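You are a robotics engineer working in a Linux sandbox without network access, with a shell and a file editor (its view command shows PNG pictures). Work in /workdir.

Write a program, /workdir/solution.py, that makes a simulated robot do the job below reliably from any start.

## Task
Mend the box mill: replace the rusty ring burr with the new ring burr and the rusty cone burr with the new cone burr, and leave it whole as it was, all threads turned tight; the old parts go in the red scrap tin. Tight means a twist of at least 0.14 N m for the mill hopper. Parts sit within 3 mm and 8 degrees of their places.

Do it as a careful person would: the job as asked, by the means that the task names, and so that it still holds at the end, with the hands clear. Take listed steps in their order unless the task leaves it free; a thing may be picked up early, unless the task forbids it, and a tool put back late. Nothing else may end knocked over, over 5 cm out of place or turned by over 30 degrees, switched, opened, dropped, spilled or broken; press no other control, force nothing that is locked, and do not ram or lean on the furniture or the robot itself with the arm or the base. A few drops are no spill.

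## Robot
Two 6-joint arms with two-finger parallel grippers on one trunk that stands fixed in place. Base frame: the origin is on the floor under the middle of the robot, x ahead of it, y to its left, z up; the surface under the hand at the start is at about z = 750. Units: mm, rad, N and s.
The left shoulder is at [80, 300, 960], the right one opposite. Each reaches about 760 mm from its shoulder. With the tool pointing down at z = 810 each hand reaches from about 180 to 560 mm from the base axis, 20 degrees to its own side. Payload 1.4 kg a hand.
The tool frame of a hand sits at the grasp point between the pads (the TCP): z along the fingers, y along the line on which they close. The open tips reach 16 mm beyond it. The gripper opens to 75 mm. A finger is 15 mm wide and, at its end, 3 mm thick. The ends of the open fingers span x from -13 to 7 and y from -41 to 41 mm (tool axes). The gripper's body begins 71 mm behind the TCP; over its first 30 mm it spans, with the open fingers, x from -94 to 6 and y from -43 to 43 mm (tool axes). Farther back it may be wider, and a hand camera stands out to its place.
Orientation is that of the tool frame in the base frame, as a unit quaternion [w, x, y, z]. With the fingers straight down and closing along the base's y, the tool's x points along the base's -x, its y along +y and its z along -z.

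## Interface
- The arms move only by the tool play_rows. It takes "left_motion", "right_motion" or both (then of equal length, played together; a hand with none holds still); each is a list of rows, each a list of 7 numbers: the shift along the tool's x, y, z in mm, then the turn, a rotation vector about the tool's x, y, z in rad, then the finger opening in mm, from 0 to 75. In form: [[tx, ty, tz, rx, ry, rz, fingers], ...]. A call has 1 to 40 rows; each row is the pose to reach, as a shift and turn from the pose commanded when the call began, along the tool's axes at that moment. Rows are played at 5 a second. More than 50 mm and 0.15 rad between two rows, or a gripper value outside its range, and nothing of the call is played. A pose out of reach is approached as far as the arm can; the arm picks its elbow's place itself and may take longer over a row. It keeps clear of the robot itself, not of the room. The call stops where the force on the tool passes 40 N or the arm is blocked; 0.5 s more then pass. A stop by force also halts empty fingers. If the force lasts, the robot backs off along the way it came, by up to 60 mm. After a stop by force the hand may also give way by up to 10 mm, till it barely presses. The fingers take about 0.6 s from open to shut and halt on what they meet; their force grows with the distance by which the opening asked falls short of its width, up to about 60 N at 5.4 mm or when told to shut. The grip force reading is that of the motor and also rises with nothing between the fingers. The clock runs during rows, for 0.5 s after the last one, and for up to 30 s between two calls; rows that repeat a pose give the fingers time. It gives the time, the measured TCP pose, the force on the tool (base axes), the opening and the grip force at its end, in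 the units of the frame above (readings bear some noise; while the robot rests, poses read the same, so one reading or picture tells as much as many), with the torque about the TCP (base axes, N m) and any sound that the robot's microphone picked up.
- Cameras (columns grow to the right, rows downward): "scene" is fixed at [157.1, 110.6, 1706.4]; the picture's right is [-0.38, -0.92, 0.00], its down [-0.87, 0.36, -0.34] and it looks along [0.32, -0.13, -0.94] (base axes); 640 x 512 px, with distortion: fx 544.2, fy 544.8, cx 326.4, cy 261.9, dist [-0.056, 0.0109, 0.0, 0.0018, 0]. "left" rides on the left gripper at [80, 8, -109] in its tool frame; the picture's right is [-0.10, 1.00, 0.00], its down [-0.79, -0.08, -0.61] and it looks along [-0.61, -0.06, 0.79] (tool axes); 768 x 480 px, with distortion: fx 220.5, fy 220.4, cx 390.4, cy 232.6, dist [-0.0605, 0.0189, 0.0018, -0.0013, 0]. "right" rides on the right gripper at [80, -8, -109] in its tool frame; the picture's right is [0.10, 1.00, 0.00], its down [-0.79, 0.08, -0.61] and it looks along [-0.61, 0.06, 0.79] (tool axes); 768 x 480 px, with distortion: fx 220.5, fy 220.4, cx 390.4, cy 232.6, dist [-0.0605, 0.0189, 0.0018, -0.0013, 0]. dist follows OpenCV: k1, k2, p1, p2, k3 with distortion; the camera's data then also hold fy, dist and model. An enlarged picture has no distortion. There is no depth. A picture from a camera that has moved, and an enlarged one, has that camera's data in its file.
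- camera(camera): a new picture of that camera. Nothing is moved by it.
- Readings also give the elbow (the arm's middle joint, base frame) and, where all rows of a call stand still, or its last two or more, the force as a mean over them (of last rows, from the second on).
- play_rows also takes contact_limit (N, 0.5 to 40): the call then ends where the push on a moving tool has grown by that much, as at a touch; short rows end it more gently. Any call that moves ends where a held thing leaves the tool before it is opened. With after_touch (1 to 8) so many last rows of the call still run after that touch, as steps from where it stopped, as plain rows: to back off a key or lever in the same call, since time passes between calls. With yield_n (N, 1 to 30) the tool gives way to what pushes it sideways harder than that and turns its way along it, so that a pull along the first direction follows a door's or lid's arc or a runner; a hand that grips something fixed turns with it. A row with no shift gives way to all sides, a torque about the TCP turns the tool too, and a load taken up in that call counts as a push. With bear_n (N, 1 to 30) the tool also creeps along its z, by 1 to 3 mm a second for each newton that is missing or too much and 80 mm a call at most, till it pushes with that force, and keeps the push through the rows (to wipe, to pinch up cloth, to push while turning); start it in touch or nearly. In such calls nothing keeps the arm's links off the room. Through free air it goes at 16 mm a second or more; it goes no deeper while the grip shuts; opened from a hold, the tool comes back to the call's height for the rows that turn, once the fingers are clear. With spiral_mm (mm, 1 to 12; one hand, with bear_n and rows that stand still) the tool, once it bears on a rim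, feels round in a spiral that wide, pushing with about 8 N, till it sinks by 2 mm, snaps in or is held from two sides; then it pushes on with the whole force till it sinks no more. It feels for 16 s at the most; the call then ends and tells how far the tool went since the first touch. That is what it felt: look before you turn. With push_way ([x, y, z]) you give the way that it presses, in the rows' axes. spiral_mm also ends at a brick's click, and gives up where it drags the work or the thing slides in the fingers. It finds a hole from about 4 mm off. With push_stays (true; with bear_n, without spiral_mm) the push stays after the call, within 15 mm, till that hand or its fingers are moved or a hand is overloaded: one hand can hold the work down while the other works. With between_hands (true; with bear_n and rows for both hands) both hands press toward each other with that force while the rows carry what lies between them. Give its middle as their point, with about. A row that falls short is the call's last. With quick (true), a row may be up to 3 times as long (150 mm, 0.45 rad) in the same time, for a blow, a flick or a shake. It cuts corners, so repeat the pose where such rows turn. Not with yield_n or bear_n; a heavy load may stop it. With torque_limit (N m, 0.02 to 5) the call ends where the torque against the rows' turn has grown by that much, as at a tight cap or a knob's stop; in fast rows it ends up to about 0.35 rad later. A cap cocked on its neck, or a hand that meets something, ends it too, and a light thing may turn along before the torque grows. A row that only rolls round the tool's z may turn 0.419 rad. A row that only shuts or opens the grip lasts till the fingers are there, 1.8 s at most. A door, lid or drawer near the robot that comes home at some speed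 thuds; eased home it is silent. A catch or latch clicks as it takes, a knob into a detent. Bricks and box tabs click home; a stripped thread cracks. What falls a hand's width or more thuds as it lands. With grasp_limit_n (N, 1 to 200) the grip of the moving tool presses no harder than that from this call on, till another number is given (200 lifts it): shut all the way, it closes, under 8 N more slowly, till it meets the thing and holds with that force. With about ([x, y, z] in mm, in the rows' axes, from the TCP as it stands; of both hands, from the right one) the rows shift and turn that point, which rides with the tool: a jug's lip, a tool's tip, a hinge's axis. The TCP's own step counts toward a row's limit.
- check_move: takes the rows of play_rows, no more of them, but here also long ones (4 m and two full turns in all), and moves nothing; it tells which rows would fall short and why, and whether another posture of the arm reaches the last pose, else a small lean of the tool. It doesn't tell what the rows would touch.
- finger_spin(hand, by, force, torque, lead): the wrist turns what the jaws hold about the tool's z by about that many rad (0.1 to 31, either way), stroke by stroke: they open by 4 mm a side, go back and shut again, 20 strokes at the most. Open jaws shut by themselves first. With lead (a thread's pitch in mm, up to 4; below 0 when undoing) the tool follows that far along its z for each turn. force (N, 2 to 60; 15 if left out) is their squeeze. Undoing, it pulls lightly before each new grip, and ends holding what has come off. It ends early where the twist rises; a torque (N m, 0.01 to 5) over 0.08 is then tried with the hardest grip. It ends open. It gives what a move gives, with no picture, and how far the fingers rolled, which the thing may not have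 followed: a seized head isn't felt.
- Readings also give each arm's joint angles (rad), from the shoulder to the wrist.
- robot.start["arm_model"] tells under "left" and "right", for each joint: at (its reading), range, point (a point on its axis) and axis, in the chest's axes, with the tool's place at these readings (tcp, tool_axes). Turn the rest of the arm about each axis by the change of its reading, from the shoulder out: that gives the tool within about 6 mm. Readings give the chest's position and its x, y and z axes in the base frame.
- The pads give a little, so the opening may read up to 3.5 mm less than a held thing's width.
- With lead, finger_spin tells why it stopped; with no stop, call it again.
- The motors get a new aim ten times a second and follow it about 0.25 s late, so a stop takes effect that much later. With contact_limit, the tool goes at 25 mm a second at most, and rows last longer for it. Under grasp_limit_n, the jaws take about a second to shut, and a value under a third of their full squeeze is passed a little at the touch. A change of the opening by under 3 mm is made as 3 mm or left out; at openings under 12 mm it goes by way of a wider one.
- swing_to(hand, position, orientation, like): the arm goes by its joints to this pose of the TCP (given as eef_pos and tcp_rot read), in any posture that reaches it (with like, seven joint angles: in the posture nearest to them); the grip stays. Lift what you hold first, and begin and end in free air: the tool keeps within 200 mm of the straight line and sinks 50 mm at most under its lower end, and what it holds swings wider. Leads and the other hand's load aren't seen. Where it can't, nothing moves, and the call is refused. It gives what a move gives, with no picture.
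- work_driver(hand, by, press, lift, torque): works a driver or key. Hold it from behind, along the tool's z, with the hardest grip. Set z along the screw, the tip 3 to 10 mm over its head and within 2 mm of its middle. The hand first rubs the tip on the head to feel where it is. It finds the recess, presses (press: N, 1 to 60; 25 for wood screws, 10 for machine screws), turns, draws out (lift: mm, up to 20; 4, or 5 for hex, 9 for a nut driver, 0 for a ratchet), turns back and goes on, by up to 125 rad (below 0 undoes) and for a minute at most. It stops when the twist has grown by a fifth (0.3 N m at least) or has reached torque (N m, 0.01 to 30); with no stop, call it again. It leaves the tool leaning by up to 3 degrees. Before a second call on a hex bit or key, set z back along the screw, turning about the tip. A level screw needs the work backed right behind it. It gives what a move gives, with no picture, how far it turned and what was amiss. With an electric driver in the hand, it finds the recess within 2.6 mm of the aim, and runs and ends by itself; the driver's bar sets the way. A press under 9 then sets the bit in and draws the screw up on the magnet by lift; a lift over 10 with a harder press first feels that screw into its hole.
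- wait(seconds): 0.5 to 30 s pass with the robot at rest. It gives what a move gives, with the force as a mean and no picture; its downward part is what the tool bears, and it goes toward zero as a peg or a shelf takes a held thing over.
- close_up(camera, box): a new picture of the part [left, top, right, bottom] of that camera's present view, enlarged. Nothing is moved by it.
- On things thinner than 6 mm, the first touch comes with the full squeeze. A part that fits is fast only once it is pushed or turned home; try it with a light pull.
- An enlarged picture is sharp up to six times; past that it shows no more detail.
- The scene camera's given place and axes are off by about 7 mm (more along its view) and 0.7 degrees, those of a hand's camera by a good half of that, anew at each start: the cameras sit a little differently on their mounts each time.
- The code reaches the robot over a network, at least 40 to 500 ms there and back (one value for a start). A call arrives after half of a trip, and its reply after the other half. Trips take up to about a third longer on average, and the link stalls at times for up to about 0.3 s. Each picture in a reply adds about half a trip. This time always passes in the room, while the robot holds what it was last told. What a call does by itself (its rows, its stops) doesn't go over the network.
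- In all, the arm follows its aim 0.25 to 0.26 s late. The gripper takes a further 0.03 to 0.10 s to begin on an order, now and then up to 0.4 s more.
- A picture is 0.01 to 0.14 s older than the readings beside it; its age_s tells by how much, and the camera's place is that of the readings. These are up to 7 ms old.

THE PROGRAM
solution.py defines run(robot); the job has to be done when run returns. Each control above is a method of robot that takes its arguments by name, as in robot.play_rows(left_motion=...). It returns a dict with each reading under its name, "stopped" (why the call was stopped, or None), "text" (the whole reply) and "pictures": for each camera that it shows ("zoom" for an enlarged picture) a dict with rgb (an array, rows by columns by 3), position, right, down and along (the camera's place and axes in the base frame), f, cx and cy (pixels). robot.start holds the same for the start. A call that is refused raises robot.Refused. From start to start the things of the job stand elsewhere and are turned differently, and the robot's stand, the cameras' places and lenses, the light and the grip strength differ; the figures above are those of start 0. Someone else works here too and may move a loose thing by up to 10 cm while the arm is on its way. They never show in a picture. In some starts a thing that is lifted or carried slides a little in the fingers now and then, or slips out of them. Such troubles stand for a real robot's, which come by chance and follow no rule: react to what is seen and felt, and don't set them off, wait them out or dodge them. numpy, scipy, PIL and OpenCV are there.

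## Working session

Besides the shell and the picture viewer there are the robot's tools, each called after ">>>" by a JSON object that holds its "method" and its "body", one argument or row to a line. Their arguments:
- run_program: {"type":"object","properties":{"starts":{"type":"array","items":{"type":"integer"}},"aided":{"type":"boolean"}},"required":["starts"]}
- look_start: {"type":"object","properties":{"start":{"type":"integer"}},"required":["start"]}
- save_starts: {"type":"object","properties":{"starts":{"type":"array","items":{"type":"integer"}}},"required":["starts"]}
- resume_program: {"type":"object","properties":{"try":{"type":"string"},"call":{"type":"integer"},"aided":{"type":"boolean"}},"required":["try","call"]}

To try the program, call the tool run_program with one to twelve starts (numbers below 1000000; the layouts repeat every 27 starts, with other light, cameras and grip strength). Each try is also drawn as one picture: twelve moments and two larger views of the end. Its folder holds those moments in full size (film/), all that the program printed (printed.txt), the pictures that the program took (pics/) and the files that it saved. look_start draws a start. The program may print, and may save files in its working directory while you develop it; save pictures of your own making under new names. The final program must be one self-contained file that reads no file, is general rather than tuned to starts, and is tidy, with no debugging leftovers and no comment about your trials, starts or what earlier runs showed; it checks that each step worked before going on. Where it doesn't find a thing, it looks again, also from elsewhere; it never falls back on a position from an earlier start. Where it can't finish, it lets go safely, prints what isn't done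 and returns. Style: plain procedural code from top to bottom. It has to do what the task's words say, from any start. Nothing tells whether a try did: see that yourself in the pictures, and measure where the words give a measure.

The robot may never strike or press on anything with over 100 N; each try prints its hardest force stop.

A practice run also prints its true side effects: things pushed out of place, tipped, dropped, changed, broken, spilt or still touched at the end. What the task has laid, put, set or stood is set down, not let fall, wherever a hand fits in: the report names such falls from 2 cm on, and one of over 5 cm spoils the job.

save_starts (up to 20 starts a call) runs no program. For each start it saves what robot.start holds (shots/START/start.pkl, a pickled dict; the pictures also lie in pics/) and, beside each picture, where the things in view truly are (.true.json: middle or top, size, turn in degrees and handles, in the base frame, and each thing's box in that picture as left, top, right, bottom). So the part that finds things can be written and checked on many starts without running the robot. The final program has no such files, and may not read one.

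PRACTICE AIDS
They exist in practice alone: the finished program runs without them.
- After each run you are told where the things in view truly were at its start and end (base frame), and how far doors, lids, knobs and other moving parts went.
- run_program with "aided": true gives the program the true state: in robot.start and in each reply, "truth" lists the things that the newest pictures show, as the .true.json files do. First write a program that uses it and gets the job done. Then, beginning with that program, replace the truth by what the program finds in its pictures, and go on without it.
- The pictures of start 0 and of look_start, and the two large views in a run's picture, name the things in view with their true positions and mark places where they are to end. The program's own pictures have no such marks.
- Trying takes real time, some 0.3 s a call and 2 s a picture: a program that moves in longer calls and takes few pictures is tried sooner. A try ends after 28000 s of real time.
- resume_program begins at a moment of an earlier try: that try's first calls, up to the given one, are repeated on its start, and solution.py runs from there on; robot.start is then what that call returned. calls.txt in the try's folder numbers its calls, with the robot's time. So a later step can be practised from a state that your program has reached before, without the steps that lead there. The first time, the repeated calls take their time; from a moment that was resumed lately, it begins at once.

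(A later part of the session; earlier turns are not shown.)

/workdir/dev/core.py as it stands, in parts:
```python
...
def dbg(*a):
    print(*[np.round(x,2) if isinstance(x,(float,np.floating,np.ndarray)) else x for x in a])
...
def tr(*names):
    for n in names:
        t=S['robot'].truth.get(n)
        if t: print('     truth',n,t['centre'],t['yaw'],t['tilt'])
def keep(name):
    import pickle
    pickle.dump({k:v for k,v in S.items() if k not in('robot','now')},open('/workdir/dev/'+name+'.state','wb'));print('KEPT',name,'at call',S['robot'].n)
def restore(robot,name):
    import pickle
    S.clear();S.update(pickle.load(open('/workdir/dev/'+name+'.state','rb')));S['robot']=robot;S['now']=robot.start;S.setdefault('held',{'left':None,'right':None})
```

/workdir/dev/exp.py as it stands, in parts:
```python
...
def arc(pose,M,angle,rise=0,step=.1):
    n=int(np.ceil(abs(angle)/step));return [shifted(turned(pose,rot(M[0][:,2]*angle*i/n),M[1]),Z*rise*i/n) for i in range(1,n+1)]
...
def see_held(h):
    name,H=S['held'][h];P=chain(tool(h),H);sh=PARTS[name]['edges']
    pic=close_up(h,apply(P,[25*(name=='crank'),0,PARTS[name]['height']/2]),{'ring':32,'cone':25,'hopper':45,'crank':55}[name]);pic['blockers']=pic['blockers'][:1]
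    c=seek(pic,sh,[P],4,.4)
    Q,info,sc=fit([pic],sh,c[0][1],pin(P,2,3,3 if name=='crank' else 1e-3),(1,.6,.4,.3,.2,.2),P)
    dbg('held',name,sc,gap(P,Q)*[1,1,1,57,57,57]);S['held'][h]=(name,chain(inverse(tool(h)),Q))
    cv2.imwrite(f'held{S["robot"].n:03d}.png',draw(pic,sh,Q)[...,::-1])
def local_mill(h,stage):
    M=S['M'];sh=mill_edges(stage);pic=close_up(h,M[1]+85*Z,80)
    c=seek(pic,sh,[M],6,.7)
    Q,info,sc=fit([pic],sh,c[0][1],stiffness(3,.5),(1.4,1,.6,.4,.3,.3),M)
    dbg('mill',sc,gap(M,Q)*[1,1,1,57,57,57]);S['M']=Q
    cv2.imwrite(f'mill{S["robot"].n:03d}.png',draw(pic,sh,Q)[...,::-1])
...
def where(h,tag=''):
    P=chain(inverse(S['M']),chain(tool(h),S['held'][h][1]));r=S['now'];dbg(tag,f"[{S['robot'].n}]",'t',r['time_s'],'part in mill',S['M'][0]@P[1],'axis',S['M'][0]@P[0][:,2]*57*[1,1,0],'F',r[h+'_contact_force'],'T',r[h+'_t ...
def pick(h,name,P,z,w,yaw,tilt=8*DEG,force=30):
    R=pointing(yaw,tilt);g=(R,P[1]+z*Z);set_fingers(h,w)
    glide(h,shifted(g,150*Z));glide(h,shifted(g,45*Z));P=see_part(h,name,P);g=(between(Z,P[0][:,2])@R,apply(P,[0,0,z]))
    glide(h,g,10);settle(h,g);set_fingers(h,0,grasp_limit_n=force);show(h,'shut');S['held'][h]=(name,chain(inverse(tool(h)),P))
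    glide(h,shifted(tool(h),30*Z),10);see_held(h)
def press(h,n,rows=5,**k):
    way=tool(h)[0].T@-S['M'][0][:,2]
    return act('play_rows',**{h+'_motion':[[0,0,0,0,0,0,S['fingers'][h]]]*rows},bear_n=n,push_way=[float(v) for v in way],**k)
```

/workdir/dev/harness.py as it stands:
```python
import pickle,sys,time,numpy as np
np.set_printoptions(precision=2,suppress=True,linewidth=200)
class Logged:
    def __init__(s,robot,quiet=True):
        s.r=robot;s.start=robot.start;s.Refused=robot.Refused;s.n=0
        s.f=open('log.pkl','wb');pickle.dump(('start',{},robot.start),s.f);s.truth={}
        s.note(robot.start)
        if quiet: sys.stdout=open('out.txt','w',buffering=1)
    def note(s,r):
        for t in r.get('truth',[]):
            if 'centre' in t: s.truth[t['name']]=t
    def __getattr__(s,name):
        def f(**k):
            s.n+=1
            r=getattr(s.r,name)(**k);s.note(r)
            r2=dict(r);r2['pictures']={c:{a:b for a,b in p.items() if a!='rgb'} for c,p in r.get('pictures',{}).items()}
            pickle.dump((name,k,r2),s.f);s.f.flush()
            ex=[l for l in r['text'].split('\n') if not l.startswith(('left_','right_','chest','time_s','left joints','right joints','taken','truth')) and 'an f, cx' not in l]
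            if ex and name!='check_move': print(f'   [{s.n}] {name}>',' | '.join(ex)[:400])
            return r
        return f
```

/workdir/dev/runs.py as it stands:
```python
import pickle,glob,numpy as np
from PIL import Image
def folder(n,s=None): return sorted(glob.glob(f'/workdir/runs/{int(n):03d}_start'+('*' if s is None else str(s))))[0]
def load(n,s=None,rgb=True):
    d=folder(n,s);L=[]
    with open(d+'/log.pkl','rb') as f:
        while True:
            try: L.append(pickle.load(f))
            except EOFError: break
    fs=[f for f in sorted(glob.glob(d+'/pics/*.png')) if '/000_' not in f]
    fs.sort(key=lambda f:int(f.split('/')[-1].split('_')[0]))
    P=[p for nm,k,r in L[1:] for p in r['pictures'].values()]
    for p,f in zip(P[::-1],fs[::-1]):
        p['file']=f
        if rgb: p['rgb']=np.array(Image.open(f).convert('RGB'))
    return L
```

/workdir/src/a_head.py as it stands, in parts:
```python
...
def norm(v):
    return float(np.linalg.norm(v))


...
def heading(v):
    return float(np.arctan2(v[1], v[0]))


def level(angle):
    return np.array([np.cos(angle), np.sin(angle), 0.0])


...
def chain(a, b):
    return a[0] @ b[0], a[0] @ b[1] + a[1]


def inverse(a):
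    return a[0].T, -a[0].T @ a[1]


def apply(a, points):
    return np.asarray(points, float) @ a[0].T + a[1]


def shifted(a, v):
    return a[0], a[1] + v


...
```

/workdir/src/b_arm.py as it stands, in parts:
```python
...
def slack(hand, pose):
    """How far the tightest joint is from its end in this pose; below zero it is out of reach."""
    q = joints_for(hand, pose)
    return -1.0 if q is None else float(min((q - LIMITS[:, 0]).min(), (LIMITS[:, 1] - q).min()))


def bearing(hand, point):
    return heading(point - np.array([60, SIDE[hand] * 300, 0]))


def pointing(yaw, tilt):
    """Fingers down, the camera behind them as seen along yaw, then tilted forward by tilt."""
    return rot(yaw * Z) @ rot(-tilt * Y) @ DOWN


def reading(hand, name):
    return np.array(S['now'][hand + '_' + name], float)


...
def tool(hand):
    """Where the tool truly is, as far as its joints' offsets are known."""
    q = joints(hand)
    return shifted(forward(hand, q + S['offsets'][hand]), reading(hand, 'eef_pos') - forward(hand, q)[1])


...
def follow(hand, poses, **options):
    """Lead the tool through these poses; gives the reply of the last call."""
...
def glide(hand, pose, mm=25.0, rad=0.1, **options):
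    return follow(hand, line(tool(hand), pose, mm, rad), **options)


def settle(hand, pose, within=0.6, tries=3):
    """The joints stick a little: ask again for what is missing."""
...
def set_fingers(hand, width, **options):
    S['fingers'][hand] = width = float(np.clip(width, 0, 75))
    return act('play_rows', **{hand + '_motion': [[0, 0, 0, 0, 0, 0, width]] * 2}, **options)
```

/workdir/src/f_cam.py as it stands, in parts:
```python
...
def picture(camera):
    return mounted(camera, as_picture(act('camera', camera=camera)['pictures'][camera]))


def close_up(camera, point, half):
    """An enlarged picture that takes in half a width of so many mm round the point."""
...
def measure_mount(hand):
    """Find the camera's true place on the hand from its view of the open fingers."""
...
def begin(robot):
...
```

```bash
cd /workdir; cut -c1-320 runs/017_start0/out.txt | grep -v "box mill \[466.0, 223.0, 826.0\] -122" | sed 's/the commanded pose now.*//'
```

```text
see hopper 0.81 [ 0.82  0.4  -0.23  0.55 -0.1   0.  ]
shut [11] t 610.9 p [370.3 419.4 787.8] yaw 21.3 F [-1.8, -1.0, 0.4] T [-0.02, -0.02, 0.0] w 56.1 47.1
held hopper 0.71 [-1.27  0.01 -1.16 -0.17  0.13  0.  ]
mill 0.93 [ 0.69 -0.07 -0.11  0.01 -0.01 -0.04]
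held hopper 0.77 [-0.1   0.    0.08  0.07 -0.04  0.  ]
mill 0.89 [-0.54 -0.51 -0.51 -0.06 -0.04 -0.14]
over [21] t 621.2 part in mill [  1.28   0.63 115.47] axis [-0.19  0.04  0.  ] F [0.0, -0.1, 0.8] T [0.02, 0.02, -0.05] w 56.1
down [22] t 622.8 part in mill [ -0.84  -0.37 108.89] axis [0.54 0.19 0.  ] F [-9.3, 2.4, -2.5] T [-0.04, 0.01, 0.02] w 56.1
     truth mill hopper [465.0, 223.0, 885.0] -118.0 1
down [23] t 623.8 part in mill [ -0.47   0.26 105.31] axis [0.45 0.32 0.  ] F [-0.5, -0.6, -1.0] T [0.0, 0.07, -0.02] w 56.1
     truth mill hopper [465.0, 223.0, 881.0] -118.0 1
down [24] t 625.0 part in mill [  0.41   0.4  102.23] axis [0.17 0.1  0.  ] F [-0.5, 0.1, -1.2] T [0.0, 0.0, -0.02] w 56.1
     truth mill hopper [466.0, 224.0, 878.0] -117.0 1
down [25] t 626.4 part in mill [ 0.51  0.82 94.29] axis [-0.3   0.07  0.  ] F [5.5, -1.0, 0.8] T [0.05, 0.03, 0.02] w 56.1
     truth mill hopper [466.0, 224.0, 870.0] -117.0 0
down [26] t 627.4 part in mill [ 0.74  0.29 92.88] axis [-0.2  -0.04  0.  ] F [1.7, -0.6, -0.6] T [0.01, 0.02, -0.02] w 56.1
     truth mill hopper [466.0, 224.0, 869.0] -117.0 0
down [27] t 628.6 part in mill [-0.07  0.36 88.47] axis [-0.05  0.16  0.  ] F [-2.6, 0.2, -1.3] T [-0.08, -0.06, -0.03] w 55.9
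     truth mill hopper [466.0, 223.0, 864.0] -117.0 0
down [28] t 629.7 part in mill [-0.05  0.69 88.15] axis [0.06 0.12 0.  ] F [-2.1, -0.2, 1.3] T [-0.05, 0.04, 0.02] w 55.9
     truth mill hopper [466.0, 223.0, 864.0] -117.0 0
KEPT e7 at call 28
turn [29] t 633.0 part in mill [ 0.72 -0.24 88.28] axis [-0.17  0.37  0.  ] F [2.6, -1.1, 2.1] T [-0.02, 0.1, 0.09] w 55.7
     truth mill hopper [466.0, 223.0, 864.0] -175.0 0
shut [35] t 642.0 part in mill [-0.05  0.47 89.01] axis [-0.22  0.18  0.  ] F [-0.5, -0.2, -0.6] T [-0.12, -0.27, -0.02] w 55.6
turn [36] t 645.6 part in mill [ 0.47  0.3  88.6 ] axis [-0.23  0.42  0.  ] F [-1.3, -0.6, -0.2] T [0.22, 0.36, 0.05] w 55.6
     truth mill hopper [466.0, 223.0, 863.0] 125.0 0
turn [37] t 648.4 part in mill [ 0.59 -0.39 88.52] axis [0.31 0.14 0.  ] F [1.3, 0.8, 0.3] T [-0.05, -0.15, 0.06] w 55.6
     truth mill hopper [466.0, 223.0, 863.0] 65.0 0
shut [43] t 657.4 part in mill [ 0.11  0.48 92.7 ] axis [-0.15  0.16  0.  ] F [-1.6, 1.5, 0.3] T [-0.18, -0.31, 0.0] w 55.6
turn [44] t 661.0 part in mill [ 0.6   0.33 92.38] axis [-0.13  0.37  0.  ] F [3.4, -0.9, 0.9] T [0.2, 0.25, 0.1] w 55.6
     truth mill hopper [466.0, 223.0, 863.0] 5.0 0
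turn [45] t 663.8 part in mill [ 0.75 -0.1  92.11] axis [0.38 0.14 0.  ] F [1.4, -0.9, 1.0] T [0.03, -0.65, 0.09] w 55.6
     truth mill hopper [466.0, 223.0, 862.0] -55.0 0
shut [49] t 671.0 part in mill [-0.29  0.93 89.78] axis [-0.01  0.1   0.  ] F [-1.7, -0.1, -0.8] T [0.03, 0.03, -0.03] w 55.6
turn [50] t 674.3 part in mill [ 0.59  0.64 90.11] axis [-0.39  0.2   0.  ] F [4.3, -0.7, 0.8] T [0.16, 0.2, 0.08] w 55.6
     truth mill hopper [466.0, 223.0, 862.0] -114.0 0
turn [51] t 677.1 part in mill [ 1.17  1.26 89.14] axis [0.04 0.08 0.  ] F [-1.5, -0.2, 0.1] T [0.04, 0.11, 0.11] w 55.6
     truth mill hopper [466.0, 223.0, 862.0] -174.0 0
shut [56] t 685.2 part in mill [-0.35  0.17 91.59] axis [-0.07  0.14  0.  ] F [-2.3, -0.3, 1.0] T [-0.15, -0.45, 0.0] w 55.6
turn [57] t 688.7 part in mill [ 0.19  0.89 91.16] axis [0.03 0.28 0.  ] F [-8.4, 0.6, 0.9] T [0.22, 0.04, 0.12] w 55.6
     truth mill hopper [466.0, 223.0, 861.0] 126.0 0
turn [58] t 691.7 part in mill [ 0.51 -0.31 90.84] axis [0.13 0.33 0.  ] F [-7.8, 1.9, 0.1] T [0.22, 0.14, 0.11] w 55.6
     truth mill hopper [466.0, 223.0, 861.0] 65.0 0
shut [64] t 700.5 part in mill [-0.55  0.57 89.19] axis [-0.08  0.15  0.  ] F [1.1, -0.4, 1.2] T [0.15, 0.15, 0.0] w 55.7
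turn [65] t 704.1 part in mill [-0.3   0.65 89.18] axis [-0.13  0.34  0.  ] F [3.8, -0.1, 1.2] T [0.17, 0.02, 0.12] w 55.7
     truth mill hopper [466.0, 223.0, 861.0] 6.0 0
turn [66] t 707.1 part in mill [ 0.48  0.7  88.89] axis [ 0.46 -0.14  0.  ] F [-0.3, -0.3, 0.4] T [0.18, -0.81, 0.1] w 55.7
     truth mill hopper [466.0, 223.0, 860.0] -54.0 0
shut [72] t 716.0 part in mill [-0.07  0.26 88.71] axis [-0.19  0.16  0.  ] F [0.1, -0.1, 0.2] T [-0.07, -0.07, -0.01] w 55.6
   [73] play_rows> stopped in row 11 (left hand): the torque grew by the amount asked; the commanded pose is now the measured one
turn [73] t 720.5 part in mill [ 0.34  0.28 88.49] axis [-0.22  0.32  0.  ] F [0.6, 0.6, -0.4] T [-0.2, 0.17, -0.13] w 55.6
     truth mill hopper [466.0, 224.0, 860.0] -111.0 0
     truth box mill [466.0, 224.0, 826.0] -122.0 0
wait [74] t 722.1 part in mill [ 0.3   0.29 88.48] axis [-0.16  0.3   0.  ] F [0.0, -0.7, -0.6] T [-0.1, 0.15, -0.05] w 55.6
   [75] play_rows> stopped in row 3 (left hand): the torque grew by the amount asked; the commanded pose is now the measured one
turn [75] t 723.3 part in mill [ 0.41  0.43 88.49] axis [-0.22  0.24  0.  ] F [0.2, -0.2, -0.1] T [-0.03, 0.11, -0.06] w 55.6
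     truth mill hopper [466.0, 224.0, 860.0] -112.0 0
     truth box mill [466.0, 224.0, 826.0] -122.0 0
wait [76] t 724.9 part in mill [ 0.4   0.36 88.49] axis [-0.2   0.35  0.  ] F [0.5, 0.3, 1.4] T [-0.04, 0.08, -0.03] w 55.6
   [77] play_rows> stopped in row 7 (left hand): the torque grew by the amount asked; the commanded pose is now the measured one
turn [77] t 727.6 part in mill [ 0.45  0.07 88.5 ] axis [-0.19  0.29  0.  ] F [0.6, 1.2, 0.2] T [-0.11, 0.07, 0.03] w 55.6
     truth mill hopper [466.0, 224.0, 860.0] -118.0 0
     truth box mill [466.0, 224.0, 826.0] -122.0 0
wait [78] t 729.2 part in mill [ 0.34 -0.07 88.5 ] axis [-0.18  0.34  0.  ] F [-0.5, 0.6, 0.3] T [-0.05, 0.1, 0.08] w 55.6
   [79] play_rows> stopped in row 3 (left hand): the torque grew by the amount asked; the commanded pose is now the measured one
turn [79] t 730.4 part in mill [ 0.44 -0.06 88.5 ] axis [-0.19  0.33  0.  ] F [0.7, -0.1, -0.5] T [0.01, 0.03, 0.04] w 55.6
     truth mill hopper [466.0, 224.0, 860.0] -118.0 0
     truth box mill [466.0, 224.0, 826.0] -122.0 0
mill 0.85 [ 0.43  0.5   0.43  0.09 -0.11 -0.09]
     truth mill hopper [466.0, 224.0, 860.0] -118.0 0
     truth box mill [466.0, 224.0, 826.0] -122.0 0
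KEPT e8 at call 82
```

```bash
cd /workdir; tail -1 runs/017_start0/calls.txt; cat > solution.py <<'EOF'
import sys; sys.path.insert(0,'/workdir/dev')
from exp import *
def run(robot):
    robot=Logged(robot);restore(robot,'e8');h='left';M=S['M'];az=bearing(h,M[1]);T='mill hopper'
    g=(pointing(az+.3,8*DEG),apply(M,[0,0,124]));glide(h,shifted(g,30*Z));glide(h,g,8);settle(h,g);set_fingers(h,0,grasp_limit_n=50)
    print(robot.truth[T],robot.truth['box mill'])
    def step(a):
        follow(h,arc(tool(h),M,a*DEG,0,.02));act('wait',seconds=1.5);r=S['now'];F=reading(h,'contact_force');Tq=reading(h,'torque')
        dbg(a,'yaw',heading(np.cross(tool(h)[0][:,1],Z))/DEG,'T',Tq,'F',F,robot.truth[T]['yaw'],robot.truth['box mill']['yaw'],robot.truth['box mill']['centre'])
    for a in [3]*10+[-2]*26: step(a)
    set_fingers(h,75);glide(h,shifted(tool(h),70*Z));local_mill(h,3);M=S['M']
    T='mill crank';spot=np.array([300,329,750.]);P=(rot(Z*-104*DEG),spot)
    pick(h,'crank',P,20,40,bearing(h,spot),force=50)
    glide(h,shifted(tool(h),160*Z))
    g=lambda z:chain(shifted(S['M'],S['M'][0][:,2]*z),inverse(S['held'][h][1]))
    glide(h,g(170));local_mill(h,3);see_held(h);glide(h,g(158),4);local_mill(h,3);where(h,'over')
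    for zz in(154,150,146,143,140,138,138,138):
        glide(h,g(zz),2);where(h,'down');tr(T)
    press(h,15);where(h,'press');tr(T)
    see_held(h);set_fingers(h,40);glide(h,shifted(tool(h),50*Z));tr(T)
EOF
```

```text
414 733.5 s close_up
```

>>> {"method": "resume_program", "body": {
  "try": "017_start0",
  "call": 414,
  "aided": true
}}

```text
start 0: the program ran to its end; ended at 892 s after 110 calls; force stops 0; side effects: none; picture: runs/018_start0/film.png
truly, at the start (base frame, mm): box mill middle [465.0, 223.0, 826.0], turned -122.0 degrees; new ring burr middle [485.0, -137.0, 776.0], turned 26.0 degrees; new cone burr middle [478.0, -212.0, 783.0], turned -171.0 degrees; mill hopper middle [465.0, 223.0, 860.0], turned -122.0 degrees; mill crank middle [447.0, 194.0, 906.0], turned -122.0 degrees; rusty ring burr middle [465.0, 223.0, 845.0], turned -122.0 degrees; rusty cone burr middle [465.0, 223.0, 852.0], turned -122.0 degrees; red scrap tin top [550.0, 15.0, 754.0], turned 44.0 degrees; spares board middle [488.0, -200.0, 758.0], turned -90.0 degrees; red scrap tin middle [550.0, 15.0, 764.0], turned 44.0 degrees; shallow washing basket middle [410.0, 690.0, 772.0], turned 0.0 degrees; blue gym shorts middle [420.0, 698.0, 785.0], its own corners (two of the hem, then the upper outer ends) [[451.0, 741.0, 755.0], [353.0, 721.0, 755.0], [354.0, 759.0, 774.0], [430.0, 808.0, 756.0]], the middle of its top edge [334.0, 696.0, 807.0], 21% lying open
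truly, at the end (base frame, mm): box mill middle [464.0, 225.0, 826.0], turned -130.0 degrees; new ring burr middle [485.0, -137.0, 776.0], turned 26.0 degrees; new cone burr middle [478.0, -212.0, 783.0], turned -171.0 degrees; mill hopper middle [464.0, 225.0, 860.0], turned -126.0 degrees; mill crank middle [446.0, 196.0, 907.0], turned -122.0 degrees; rusty ring burr middle [465.0, 225.0, 845.0], turned -123.0 degrees; rusty cone burr middle [465.0, 225.0, 852.0], turned -130.0 degrees; red scrap tin top [550.0, 15.0, 754.0], turned 44.0 degrees; spares board middle [488.0, -200.0, 758.0], turned -90.0 degrees; red scrap tin middle [550.0, 15.0, 764.0], turned 44.0 degrees; box mill leaflet middle [810.0, 0.0, 883.0], turned -90.0 degrees
```

```bash
cd /workdir; cut -c1-420 runs/018_start0/out.txt | sed 's/the commanded pose now.*//'
```

```text
{'name': 'mill hopper', 'centre': [466.0, 224.0, 860.0], 'size': [58.0, 58.0, 50.0], 'yaw': -118.0, 'tilt': 0, 'foot_top_z': [835.0, 885.0]} {'name': 'box mill', 'centre': [466.0, 224.0, 826.0], 'size': [110.0, 110.0, 152.0], 'yaw': -122.0, 'tilt': 0, 'foot_top_z': [750.0, 902.0]}
3 yaw 7.61 T [-0.26 -0.1  -0.26] F [-1.7  0.8 -0.8] -117.0 -122.0 [466.0, 224.0, 826.0]
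3 yaw 10.41 T [-0.3  -0.05 -0.25] F [-0.6  0.8 -0.3] -114.0 -122.0 [466.0, 224.0, 826.0]
3 yaw 13.64 T [-0.24 -0.14 -0.28] F [-2.8  0.6 -0.1] -111.0 -122.0 [466.0, 224.0, 826.0]
3 yaw 16.97 T [-0.25 -0.13 -0.24] F [-1.   1.9  0.9] -108.0 -122.0 [466.0, 224.0, 826.0]
3 yaw 20.25 T [-0.01 -0.03 -0.18] F [ 0.7  0.7 -0.3] -104.0 -122.0 [466.0, 224.0, 826.0]
3 yaw 23.08 T [-0.22 -0.23 -0.14] F [-1.5  0.8  0.1] -102.0 -122.0 [466.0, 223.0, 826.0]
3 yaw 26.28 T [-0.16 -0.21 -0.11] F [-2.6  0.4 -0.5] -99.0 -122.0 [466.0, 223.0, 826.0]
3 yaw 29.55 T [ 0.24  0.2  -0.13] F [ 2.2 -0.1  1.7] -95.0 -122.0 [466.0, 223.0, 826.0]
3 yaw 32.48 T [-0.15 -0.19 -0.07] F [ 1.4 -1.  -0.2] -92.0 -122.0 [466.0, 223.0, 826.0]
3 yaw 36.2 T [ 0.07  0.08 -0.06] F [-0.4  1.4 -0.2] -89.0 -122.0 [466.0, 223.0, 826.0]
-2 yaw 34.99 T [0.08 0.18 0.06] F [-0.2  0.2 -0.4] -90.0 -122.0 [466.0, 223.0, 826.0]
-2 yaw 33.1 T [ 0.03 -0.09  0.07] F [-2.9  0.1 -0.2] -92.0 -122.0 [466.0, 223.0, 826.0]
-2 yaw 31.26 T [ 0.04 -0.12  0.11] F [-2.   0.7 -0.1] -94.0 -122.0 [466.0, 224.0, 826.0]
-2 yaw 29.47 T [-0.07 -0.18  0.11] F [-3.4  0.1 -0.2] -95.0 -122.0 [466.0, 224.0, 826.0]
-2 yaw 27.36 T [-0.13 -0.05  0.16] F [-2.   0.6  1.2] -97.0 -122.0 [466.0, 224.0, 826.0]
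-2 yaw 25.58 T [-0.03 -0.04  0.16] F [-1.9 -0.5  0.4] -99.0 -122.0 [466.0, 224.0, 826.0]
-2 yaw 23.85 T [0.09 0.19 0.12] F [ 2.1 -0.9  1.3] -101.0 -122.0 [466.0, 224.0, 826.0]
-2 yaw 21.84 T [-0.05 -0.11  0.18] F [-1.8  0.6 -0.2] -103.0 -122.0 [466.0, 224.0, 826.0]
-2 yaw 20.22 T [-0.06 -0.1   0.2 ] F [-2.7  1.  -0.2] -105.0 -122.0 [466.0, 224.0, 826.0]
-2 yaw 18.14 T [ 0.02 -0.1   0.2 ] F [-2.1  0.  -0.6] -107.0 -122.0 [466.0, 224.0, 826.0]
-2 yaw 16.3 T [ 0.04 -0.06  0.19] F [-2.8  0.8 -0.4] -109.0 -122.0 [466.0, 224.0, 826.0]
-2 yaw 14.52 T [0.02 0.03 0.24] F [-0.4 -0.1  0.3] -110.0 -122.0 [466.0, 224.0, 826.0]
-2 yaw 12.38 T [-0.07  0.03  0.23] F [-0.6 -0.3 -1.4] -112.0 -122.0 [466.0, 224.0, 826.0]
-2 yaw 10.49 T [-0.05 -0.09  0.27] F [-2.1  1.1 -0.2] -114.0 -122.0 [466.0, 224.0, 826.0]
-2 yaw 8.41 T [0.09 0.12 0.2 ] F [ 1.3 -1.5  0.5] -117.0 -122.0 [466.0, 224.0, 826.0]
-2 yaw 6.73 T [-0.03 -0.13  0.33] F [-3.6 -0.1  0.9] -118.0 -122.0 [466.0, 224.0, 826.0]
-2 yaw 6.44 T [-0.06 -0.04  0.6 ] F [-1.9  0.9 -0.3] -118.0 -122.0 [466.0, 224.0, 826.0]
-2 yaw 5.33 T [0.15 0.11 0.76] F [ 2.  -0.8  0.8] -119.0 -123.0 [465.0, 224.0, 826.0]
-2 yaw 3.5 T [ 0.02 -0.01  0.73] F [-2.3  0.1  0.1] -121.0 -124.0 [465.0, 224.0, 826.0]
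-2 yaw 1.36 T [0.1  0.06 0.79] F [1.1 0.1 0.4] -122.0 -126.0 [465.0, 225.0, 826.0]
-2 yaw -0.65 T [0.3  0.08 0.69] F [ 2.4 -1.4  0.4] -124.0 -128.0 [465.0, 225.0, 826.0]
-2 yaw -2.69 T [0.1  0.05 0.69] F [ 2.6 -0.5  0.8] -126.0 -130.0 [464.0, 225.0, 826.0]
-2 yaw -3.32 T [0.01 0.1  0.87] F [ 2.  -1.1 -0.2] -126.0 -130.0 [464.0, 225.0, 826.0]
-2 yaw -5.98 T [0.02 0.01 0.83] F [-0.5  0.1  0.8] -126.0 -130.0 [464.0, 225.0, 826.0]
-2 yaw -8.5 T [-0.04 -0.03  0.68] F [-2.2  0.   0.3] -126.0 -130.0 [464.0, 225.0, 826.0]
-2 yaw -11.0 T [0.03 0.07 0.58] F [ 1.4 -0.6  0.8] -126.0 -130.0 [464.0, 225.0, 826.0]
mill 0.56 [-1.    1.25 -0.02 -0.24 -0.06 -0.07]
see crank 0.78 [-0.28 -0.03 -0.56 -0.6   0.97 -1.06]
shut [90] t 870.4 p [300.2 328.4 769.3] yaw 6.9 F [1.1, 0.6, 0.4] T [0.02, 0.01, -0.01] w 18.3 48.2
held crank 0.85 [-0.44 -0.86 -0.2   0.52 -0.04 -0.25]
mill 0.53 [-0.7   0.25 -0.6   0.01  0.01 -0.25]
held crank 0.95 [-0.25  0.24  0.34  0.21 -0.53  0.56]
mill 0.5 [ 0.58 -0.86  0.37 -0.11 -0.05 -0.21]
over [98] t 878.8 part in mill [  0.79   1.06 158.63] axis [-0.23  0.21  0.  ] F [7.1, -1.7, 0.8] T [0.06, 0.03, -0.03] w 18.3
down [99] t 880.4 part in mill [ -0.71   1.49 151.6 ] axis [-0.01  0.12  0.  ] F [7.5, -1.9, 0.6] T [0.05, 0.05, -0.02] w 18.3
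     truth mill crank [446.0, 197.0, 916.0] -122.0 0
down [100] t 881.2 part in mill [ -0.31   1.   150.31] axis [-0.02  0.4   0.  ] F [2.6, -1.6, 0.4] T [0.01, -0.01, 0.02] w 18.3
     truth mill crank [446.0, 196.0, 916.0] -122.0 0
down [101] t 882.4 part in mill [ -0.5    0.8  145.92] axis [-0.08  0.41  0.  ] F [-2.1, 1.1, -0.4] T [0.06, 0.04, -0.01] w 18.3
     truth mill crank [446.0, 196.0, 911.0] -122.0 0
down [102] t 883.5 part in mill [ -0.36   0.96 142.03] axis [-0.22  0.23  0.  ] F [3.1, -0.1, 0.7] T [0.0, 0.07, -0.03] w 18.3
     truth mill crank [446.0, 196.0, 907.0] -122.0 0
down [103] t 884.5 part in mill [ -0.22   1.64 141.94] axis [-0.32  0.34  0.  ] F [3.8, -0.7, 1.5] T [0.13, -0.01, -0.03] w 18.3
     truth mill crank [446.0, 196.0, 907.0] -123.0 0
down [104] t 885.7 part in mill [ -0.43   1.21 141.68] axis [-0.6   0.39  0.  ] F [3.5, -0.9, 2.3] T [0.12, 0.01, -0.06] w 18.3
     truth mill crank [446.0, 196.0, 907.0] -123.0 0
down [105] t 886.8 part in mill [ -0.71   0.42 141.85] axis [-0.38  0.35  0.  ] F [8.0, -1.4, 5.1] T [0.01, 0.11, -0.08] w 18.3
     truth mill crank [446.0, 196.0, 907.0] -123.0 0
down [106] t 887.8 part in mill [ -0.42   1.89 141.48] axis [-0.58  0.51  0.  ] F [-3.7, -0.3, 3.4] T [0.12, 0.01, -0.01] w 18.3
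     truth mill crank [446.0, 196.0, 907.0] -123.0 0
press [107] t 889.4 part in mill [ -0.45   1.09 140.68] axis [-1.4   0.77  0.  ] F [2.3, -1.1, 12.2] T [0.1, 0.05, -0.04] w 18.3
     truth mill crank [446.0, 196.0, 907.0] -123.0 0
held crank 0.88 [-0.26  0.04 -0.06  0.36  1.52 -0.42]
     truth mill crank [446.0, 196.0, 907.0] -122.0 0
```

```bash
cd /workdir; grep -h -i "heard" runs/*/out.txt | cut -c1-200 | head; cat > solution.py <<'EOF'
import sys; sys.path.insert(0,'/workdir/dev')
from exp import *
def run(robot):
    robot=Logged(robot);restore(robot,'e8');h='left';M=S['M'];az=bearing(h,M[1])
    T='mill crank';spot=np.array([300,329,750.]);P=(rot(Z*-104*DEG),spot)
    pick(h,'crank',P,20,40,bearing(h,spot),force=60)
    glide(h,shifted(tool(h),160*Z))
    g=lambda z:chain(shifted(S['M'],S['M'][0][:,2]*z),inverse(S['held'][h][1]))
    glide(h,g(170));local_mill(h,3);see_held(h);glide(h,g(158),4);local_mill(h,3);where(h,'over')
    for zz in(148,140):
        glide(h,g(zz),2);where(h,'down');tr(T)
    keep('e9')
    for f in(8,14,20,26,30):
        press(h,f,8);where(h,'press%d'%f);tr(T,'box mill')
    for i in range(6): glide(h,shifted(tool(h),3*Z),1);where(h,'up');tr(T)
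    glide(h,g(140),2);where(h,'down');tr(T)
    set_fingers(h,40);glide(h,shifted(tool(h),50*Z));tr(T)
EOF
```

```text
   [24] play_rows> heard: pop
```

>>> {"method": "resume_program", "body": {
  "try": "017_start0",
  "call": 414,
  "aided": true
}}

```text
start 0: the program ran to its end; ended at 778 s after 32 calls; force stops 0; side effects: none; picture: runs/019_start0/film.png
truly, at the start (base frame, mm): box mill middle [465.0, 223.0, 826.0], turned -122.0 degrees; new ring burr middle [485.0, -137.0, 776.0], turned 26.0 degrees; new cone burr middle [478.0, -212.0, 783.0], turned -171.0 degrees; mill hopper middle [465.0, 223.0, 860.0], turned -122.0 degrees; mill crank middle [447.0, 194.0, 906.0], turned -122.0 degrees; rusty ring burr middle [465.0, 223.0, 845.0], turned -122.0 degrees; rusty cone burr middle [465.0, 223.0, 852.0], turned -122.0 degrees; red scrap tin top [550.0, 15.0, 754.0], turned 44.0 degrees; spares board middle [488.0, -200.0, 758.0], turned -90.0 degrees; red scrap tin middle [550.0, 15.0, 764.0], turned 44.0 degrees; shallow washing basket middle [410.0, 690.0, 772.0], turned 0.0 degrees; blue gym shorts middle [420.0, 698.0, 785.0], its own corners (two of the hem, then the upper outer ends) [[451.0, 741.0, 755.0], [353.0, 721.0, 755.0], [354.0, 759.0, 774.0], [430.0, 808.0, 756.0]], the middle of its top edge [334.0, 696.0, 807.0], 21% lying open
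truly, at the end (base frame, mm): box mill middle [466.0, 223.0, 826.0], turned -122.0 degrees; new ring burr middle [485.0, -137.0, 776.0], turned 26.0 degrees; new cone burr middle [478.0, -212.0, 783.0], turned -171.0 degrees; mill hopper middle [466.0, 223.0, 860.0], turned -118.0 degrees; mill crank middle [447.0, 194.0, 906.0], turned -122.0 degrees; rusty ring burr middle [466.0, 223.0, 845.0], turned -115.0 degrees; rusty cone burr middle [466.0, 223.0, 852.0], turned -122.0 degrees; red scrap tin top [550.0, 15.0, 754.0], turned 44.0 degrees; spares board middle [488.0, -200.0, 758.0], turned -90.0 degrees; red scrap tin middle [550.0, 15.0, 764.0], turned 44.0 degrees; box mill leaflet middle [810.0, 0.0, 883.0], turned -90.0 degrees
```

```bash
cd /workdir; cut -c1-420 runs/019_start0/out.txt | sed 's/the commanded pose now.*//'
```

```text
see crank 0.78 [-0.35  0.54 -0.58 -0.52  0.91 -0.9 ]
shut [8] t 744.2 p [299.8 329.6 768.9] yaw 6.7 F [0.3, 0.6, 0.1] T [-0.01, 0.0, 0.0] w 18.2 60.1
held crank 0.85 [-0.26 -0.22 -0.35  0.41 -0.08 -0.14]
mill 0.8 [-0.07 -0.12  0.12  0.03  0.06  0.01]
held crank 0.95 [-0.18  0.14  0.23  0.25 -0.34  0.45]
mill 0.82 [ 0.25  1.29 -0.61 -0.01  0.03  0.02]
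over [16] t 752.6 part in mill [  0.82   0.67 159.18] axis [-0.01 -0.19  0.  ] F [-7.5, 0.6, -2.2] T [0.07, -0.02, 0.03] w 18.2
down [17] t 754.9 part in mill [ -0.71  -1.92 147.76] axis [0.26 0.03 0.  ] F [-6.8, 1.3, -3.1] T [0.09, -0.06, 0.08] w 18.2
     truth mill crank [447.0, 194.0, 913.0] -122.0 0
down [18] t 756.5 part in mill [ -0.    -0.19 142.2 ] axis [-0.09  0.01  0.  ] F [2.9, 0.5, 2.3] T [0.02, 0.06, 0.03] w 18.2
     truth mill crank [448.0, 194.0, 907.0] -122.0 0
KEPT e9 at call 18
press8 [19] t 758.7 part in mill [  0.13  -0.35 141.32] axis [-1.04  0.19  0.  ] F [3.8, -0.4, 6.8] T [0.0, -0.01, -0.01] w 18.2
     truth mill crank [448.0, 194.0, 907.0] -122.0 0
     truth box mill [466.0, 224.0, 826.0] -122.0 0
press14 [20] t 760.9 part in mill [  0.49  -0.41 140.57] axis [-2.11  0.38  0.  ] F [1.3, -0.2, 13.0] T [-0.03, -0.06, -0.02] w 18.2
     truth mill crank [448.0, 194.0, 907.0] -122.0 0
     truth box mill [466.0, 224.0, 826.0] -122.0 0
press20 [21] t 763.1 part in mill [  0.77  -0.78 139.93] axis [-3.23  0.59  0.  ] F [0.0, 0.0, 18.4] T [0.0, 0.01, -0.04] w 18.2
     truth mill crank [448.0, 194.0, 907.0] -122.0 0
     truth box mill [466.0, 224.0, 826.0] -122.0 0
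   [22] play_rows> heard: snap
press26 [22] t 765.4 part in mill [  0.59  -0.24 138.63] axis [-3.89  0.76  0.  ] F [-2.2, 0.7, 25.8] T [-0.06, 0.03, 0.04] w 18.2
     truth mill crank [447.0, 194.0, 906.0] -122.0 0
     truth box mill [466.0, 224.0, 826.0] -122.0 0
press30 [23] t 767.6 part in mill [  0.5   -0.52 136.83] axis [-4.54  1.    0.  ] F [-4.0, 0.5, 27.7] T [-0.07, -0.04, 0.0] w 18.2
     truth mill crank [447.0, 194.0, 906.0] -122.0 0
     truth box mill [466.0, 224.0, 826.0] -122.0 0
up [24] t 768.8 part in mill [  0.64  -0.43 137.25] axis [-4.65  1.02  0.  ] F [-6.5, 2.2, 25.4] T [-0.04, -0.06, 0.02] w 18.2
     truth mill crank [447.0, 194.0, 906.0] -122.0 0
up [25] t 770.0 part in mill [  0.57  -0.53 138.06] axis [-4.71  1.03  0.  ] F [-8.1, 0.8, 24.1] T [-0.09, -0.17, -0.02] w 18.2
     truth mill crank [447.0, 194.0, 906.0] -122.0 0
up [26] t 771.2 part in mill [  0.53  -0.73 138.14] axis [-4.6   1.01  0.  ] F [-7.5, 1.3, 22.3] T [-0.05, -0.19, 0.01] w 18.2
     truth mill crank [447.0, 194.0, 906.0] -122.0 0
up [27] t 772.4 part in mill [  0.57  -0.62 138.22] axis [-4.43  0.98  0.  ] F [-7.8, 1.2, 21.3] T [-0.02, -0.15, 0.02] w 18.2
     truth mill crank [447.0, 194.0, 906.0] -122.0 0
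up [28] t 773.6 part in mill [  0.44  -0.9  138.26] axis [-4.03  0.92  0.  ] F [-4.7, 1.3, 21.8] T [-0.04, -0.08, 0.03] w 18.2
     truth mill crank [447.0, 194.0, 906.0] -122.0 0
up [29] t 774.9 part in mill [  0.54  -0.48 138.46] axis [-4.04  0.9   0.  ] F [-5.9, 1.6, 21.0] T [0.0, -0.02, 0.02] w 18.2
     truth mill crank [447.0, 194.0, 906.0] -122.0 0
down [30] t 775.7 part in mill [ -0.39  -0.8  138.32] axis [-0.15  0.33  0.  ] F [-7.2, 1.2, 17.8] T [-0.06, -0.17, 0.05] w 18.2
     truth mill crank [447.0, 194.0, 906.0] -122.0 0
     truth mill crank [447.0, 194.0, 906.0] -122.0 0
```

```bash
cd /workdir; for d in 006_start13 006_start8 014_start0 015_start0 015_start13 017_start0 018_start0 019_start0; do echo $d $(stat -c '%w' runs/$d | cut -c12-19) $(ls -l --time-style=full-iso runs/$d | awk 'NR>1{printf "%s:%s ",$9,substr($7,1,8)}' | tr ' ' '\n' | grep -E "log.pkl|out.txt|film.png|calls" | tr '\n' ' ') birth $(stat -c '%w' runs/$d/out.txt | cut -c12-19); done; cd dev; python3 - <<'EOF'
from runs import load
for nm,k,r in load(19,0,False)[-4:]: print(nm,r['time_s'],r['left_eef_pos'],r['left_contact_force'],r['left_grip_width'])
print(load(19,0,False)[22][2].keys())
EOF
```

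```text
006_start13 05:59:28 calls.txt:00:00:00 film.png:00:00:00 log.pkl:06:02:10 out.txt:06:02:05 birth 05:59:29
006_start8 05:59:27 calls.txt:00:00:00 film.png:00:00:00 log.pkl:06:02:01 out.txt:06:01:56 birth 05:59:28
014_start0 06:46:34 calls.txt:00:00:00 film.png:00:00:00 log.pkl:06:56:44 out.txt:06:56:44 birth 06:46:37
015_start0 07:00:01 calls.txt:00:00:00 film.png:00:00:00 log.pkl:07:01:07 out.txt:07:01:07 birth 07:00:03
015_start13 07:00:02 calls.txt:00:00:00 film.png:00:00:00 log.pkl:07:01:08 out.txt:07:01:08 birth 07:00:03
017_start0 07:05:33 calls.txt:00:00:00 film.png:00:00:00 log.pkl:07:17:25 out.txt:07:17:25 birth 07:13:45
018_start0 07:19:16 calls.txt:00:00:00 film.png:00:00:00 log.pkl:07:27:53 out.txt:07:27:53 birth 07:23:08
019_start0 07:29:38 calls.txt:00:00:00 film.png:00:00:00 log.pkl:07:31:09 out.txt:07:31:09 birth 07:29:41
play_rows 774.9 [466.3, 225.4, 908.2] [-5.9, 1.6, 21.0] 18.2
play_rows 775.7 [466.7, 224.9, 908.6] [-7.2, 1.2, 17.8] 18.2
play_rows 776.9 [468.2, 232.6, 908.7] [-2.7, 3.3, 19.2] 40.0
play_rows 777.9 [466.8, 228.1, 912.0] [-7.5, 1.6, -3.1] 40.2
dict_keys(['stopped', 'text', 'time_s', 'left_eef_pos', 'left_tcp_rot', 'left_contact_force', 'left_mean force', 'left_torque', 'left_grip_width', 'left_grasp_force', 'left_joint angles', 'left_elbow', 'right_eef_pos', 'right_tcp_rot', 'right_contact_force', 'right_mean force', 'right_torque', 'right_grip_width', 'right_grasp_force', 'right_joint angles', 'right_elbow', "left joints allow a turn about the tool's z of", 'chest position', 'chest axes', 'heard', 'truth', 'pictures'])
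```

```bash
cd /workdir; python3 - <<'EOF'
import json,glob,numpy as np
for s in list(range(0,5))+[32]+list(range(6,27)):
    T={}
    for f in glob.glob(f'shots/{s}/pics/*.true.json'):
        for t in json.load(open(f))['things']:
            if 'centre' in t: T[t['name']]=t
    def d(n,hs=''):
        t=T.get(n)
        if not t: return n[:3]+' ?'
        c=t['centre'];return f"{n.split()[-2 if 'burr' in n else -1][:4]}({c[0]:.0f},{c[1]:.0f},{c[2]-750:.0f}) y{t['yaw']:.0f} t{t['tilt']}"+''.join(f" {h}{np.hypot(c[0]-60,c[1]-(300 if h=='L' else -300)):.0f}" for h in hs)
    print(s%27,d('box mill','L' if s not in(4,8) else 'R'),'|',d('red scrap tin','LR'),'|',d('spares board'),'|',d('new ring burr','R'),'|',d('new cone burr','R'))
EOF
cat > solution.py <<'EOF'
import sys; sys.path.insert(0,'/workdir/dev')
from exp import *
def perch(h,b,r=290,z=1000,tilt=20*DEG):
    return pointing(b,tilt),np.array([60,SIDE[h]*300,z])+r*level(b)
def run(robot):
    robot=Logged(robot);begin(robot)
    for h in SIDE:
        p=tool(h);glide(h,shifted(p,70*Z),40);b=bearing(h,p[1]);glide(h,perch(h,b),45,.14)
        if abs(b)>.2: glide(h,perch(h,0),45,.14)
        measure_mount(h);picture(h)
    picture('scene')
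    for h,bs in(('left',(-.7,0)),('right',(.7,0,-.9))):
        for b in bs:
            glide(h,perch(h,b),45,.14)
            if b: picture(h)
    h='right';T=robot.truth;B=np.array(T['spares board']['centre']);az=bearing(h,B)
    def go(R,p):
        for k in range(12):
            q=(R,p-10*k*level(az)*(1 if norm((B-[60,-300,0])[:2])>330 else -1))
            if slack(h,q)>.03: return glide(h,q,45,.14)
    go(pointing(az,.3),B+190*Z);close_up(h,B,170)
    for a,t,d in((-1.,.4,150),(1.,.2,150),(0,.6,170),(0,.1,150)):
        go(pointing(az+a,t),B+d*Z);close_up(h,B,130)
    for n in('new ring burr','new cone burr'):
        P=np.array(robot.truth[n]['centre']);az=bearing(h,P)
        for a,t in((-.8,.3),(.8,.15)):
            go(pointing(az+a,t),P+75*Z);close_up(h,P,45)
EOF
```

```text
0 mill(465,223,76) y-122 t0 L412 | tin(550,15,14) y44 t0 L567 R583 | boar(488,-200,8) y-90 t0 | ring(485,-137,26) y26 t0 R455 | cone(478,-212,33) y-171 t0 R427
1 mill(482,287,76) y-77 t0 L422 | tin(489,39,14) y-172 t0 L502 R547 | boar(488,-150,8) y-90 t0 | ring(514,-95,26) y161 t0 R498 | cone(446,-210,33) y-4 t0 R396
2 mill(522,373,76) y-119 t0 L468 | red ? | boar(538,-100,8) y-90 t0 | ring(481,-149,20) y-141 t34 R447 | cone(555,-71,33) y-87 t0 R545
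3 mill(549,174,76) y-145 t0 L505 | tin(442,-61,14) y54 t0 L526 R451 | boar(488,-250,8) y-90 t0 | ring(516,-193,26) y178 t0 R468 | cone(454,-273,33) y-63 t0 R395
4 mill(416,-60,76) y-176 t0 R429 | tin(303,-266,14) y-166 t0 L616 R245 | boar(168,-451,8) y-135 t0 | ring(218,-479,21) y-102 t41 R239 | cone(116,-486,33) y33 t0 R194
5 mill(485,301,76) y-141 t0 L425 | tin(567,96,14) y91 t0 L547 R643 | boar(488,-150,8) y-90 t0 | ring(530,-80,20) y152 t37 R519 | cone(473,-89,33) y93 t0 R464
6 mill(456,351,76) y-76 t0 L399 | tin(482,36,14) y113 t0 L498 R539 | boar(488,-150,8) y-90 t0 | ring(447,-158,26) y-126 t0 R412 | cone(566,-107,9) y107 t97 R542
7 mill(443,236,76) y-76 t0 L388 | tin(456,-26,14) y165 t0 L513 R482 | boar(488,-200,8) y-90 t0 | ring(472,-187,26) y-5 t0 R427 | cone(452,-133,33) y-4 t0 R426
8 mill(479,-53,76) y-128 t0 R486 | tin(542,-258,14) y6 t0 L737 R484 | boar(310,-380,8) y-135 t0 | ring(385,-405,20) y-141 t90 R342 | cone(284,-429,33) y-98 t0 R258
9 mill(431,229,76) y-53 t0 L378 | tin(468,2,14) y37 t0 L505 R508 | boar(438,-200,8) y-90 t0 | ring(480,-145,26) y44 t0 R448 | cone(452,-226,33) y-103 t0 R399
10 mill(487,251,76) y-78 t0 L430 | tin(621,-3,14) y-97 t0 L638 R635 | boar(538,-200,8) y-90 t0 | ring(484,-140,20) y-171 t36 R453 | cone(505,-267,33) y96 t0 R446
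11 mill(453,400,76) y-135 t0 L406 | tin(499,91,14) y172 t0 L486 R588 | boar(488,-100,8) y-90 t0 | ring(475,-180,21) y-71 t40 R432 | cone(567,-42,9) y76 t97 R569
12 mill(485,191,76) y-68 t0 L439 | tin(484,-16,14) y36 t0 L529 R510 | boar(488,-250,8) y-90 t0 | ring(457,-222,26) y-42 t0 R405 | cone(488,-285,33) y0 t0 R428
13 mill(384,156,76) y-42 t0 L355 | tin(477,-25,14) y-5 t0 L529 R500 | boar(488,-200,8) y-90 t0 | ring(528,-192,26) y10 t0 R480 | cone(475,-300,9) y157 t97 R415
14 mill(512,204,76) y-64 t0 L462 | tin(561,-1,14) y-39 t0 L584 R583 | boar(488,-250,8) y-90 t0 | ring(529,-302,26) y-19 t0 R469 | cone(407,-188,9) y-76 t97 R365
15 mill(444,193,76) y-92 t0 L399 | tin(613,92,14) y50 t0 L591 R678 | boar(538,-150,8) y-90 t0 | ring(497,-218,21) y-112 t40 R445 | cone(502,-45,9) y19 t97 R510
16 mill(454,183,76) y-97 t0 L411 | tin(550,-51,14) y-48 t0 L603 R550 | boar(488,-250,8) y-90 t0 | ring(445,-215,26) y-165 t0 R394 | cone(411,-276,9) y-107 t97 R352
17 mill(496,222,76) y-135 t0 L443 | tin(499,17,14) y19 t0 L522 R541 | boar(538,-200,8) y-90 t0 | ring(516,-121,21) y-39 t43 R490 | cone(507,-269,33) y71 t0 R448
18 mill(403,236,76) y-117 t0 L349 | tin(468,44,14) y-180 t0 L482 R534 | boar(488,-150,8) y-90 t0 | ring(508,-148,26) y130 t0 R473 | cone(417,-107,9) y-112 t97 R406
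19 mill(478,259,76) y-127 t0 L420 | tin(467,-70,14) y81 t0 L550 R467 | boar(488,-250,8) y-90 t0 | ring(539,-190,20) y174 t39 R491 | cone(453,-290,33) y-51 t0 R393
20 mill(491,297,76) y-81 t0 L431 | tin(475,41,14) y-131 t0 L489 R537 | boar(488,-150,8) y-90 t0 | ring(461,-110,26) y-15 t0 R444 | cone(565,-94,9) y-70 t97 R545
21 mill(463,177,76) y-62 t0 L421 | tin(538,-17,14) y-2 t0 L574 R555 | boar(488,-200,8) y-90 t0 | ring(439,-262,20) y-136 t38 R381 | cone(523,-227,33) y104 t0 R469
22 mill(495,255,76) y-114 t0 L437 | tin(402,8,14) y-126 t0 L450 R460 | boar(438,-250,8) y-90 t0 | ring(440,-342,20) y180 t90 R382 | cone(453,-266,33) y92 t0 R394
23 mill(460,259,76) y-55 t0 L402 | tin(621,61,14) y180 t0 L610 R667 | boar(538,-100,8) y-90 t0 | ring(509,-120,26) y-57 t0 R484 | cone(600,-211,9) y161 t97 R547
24 mill(518,244,76) y-68 t0 L461 | tin(618,27,14) y-81 t0 L621 R647 | boar(538,-200,8) y-90 t0 | ring(517,-137,26) y54 t0 R485 | cone(540,-248,33) y-136 t0 R483
25 mill(450,246,76) y-109 t0 L394 | tin(404,-26,14) y34 t0 L474 R440 | boar(438,-250,8) y-90 t0 | ring(455,-212,26) y-10 t0 R405 | cone(457,-302,33) y-9 t0 R397
26 mill(482,234,76) y-123 t0 L427 | tin(410,13,14) y-153 t0 L453 R470 | boar(438,-200,8) y-90 t0 | ring(408,-218,26) y169 t0 R358 | cone(474,-245,33) y141 t0 R418
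```

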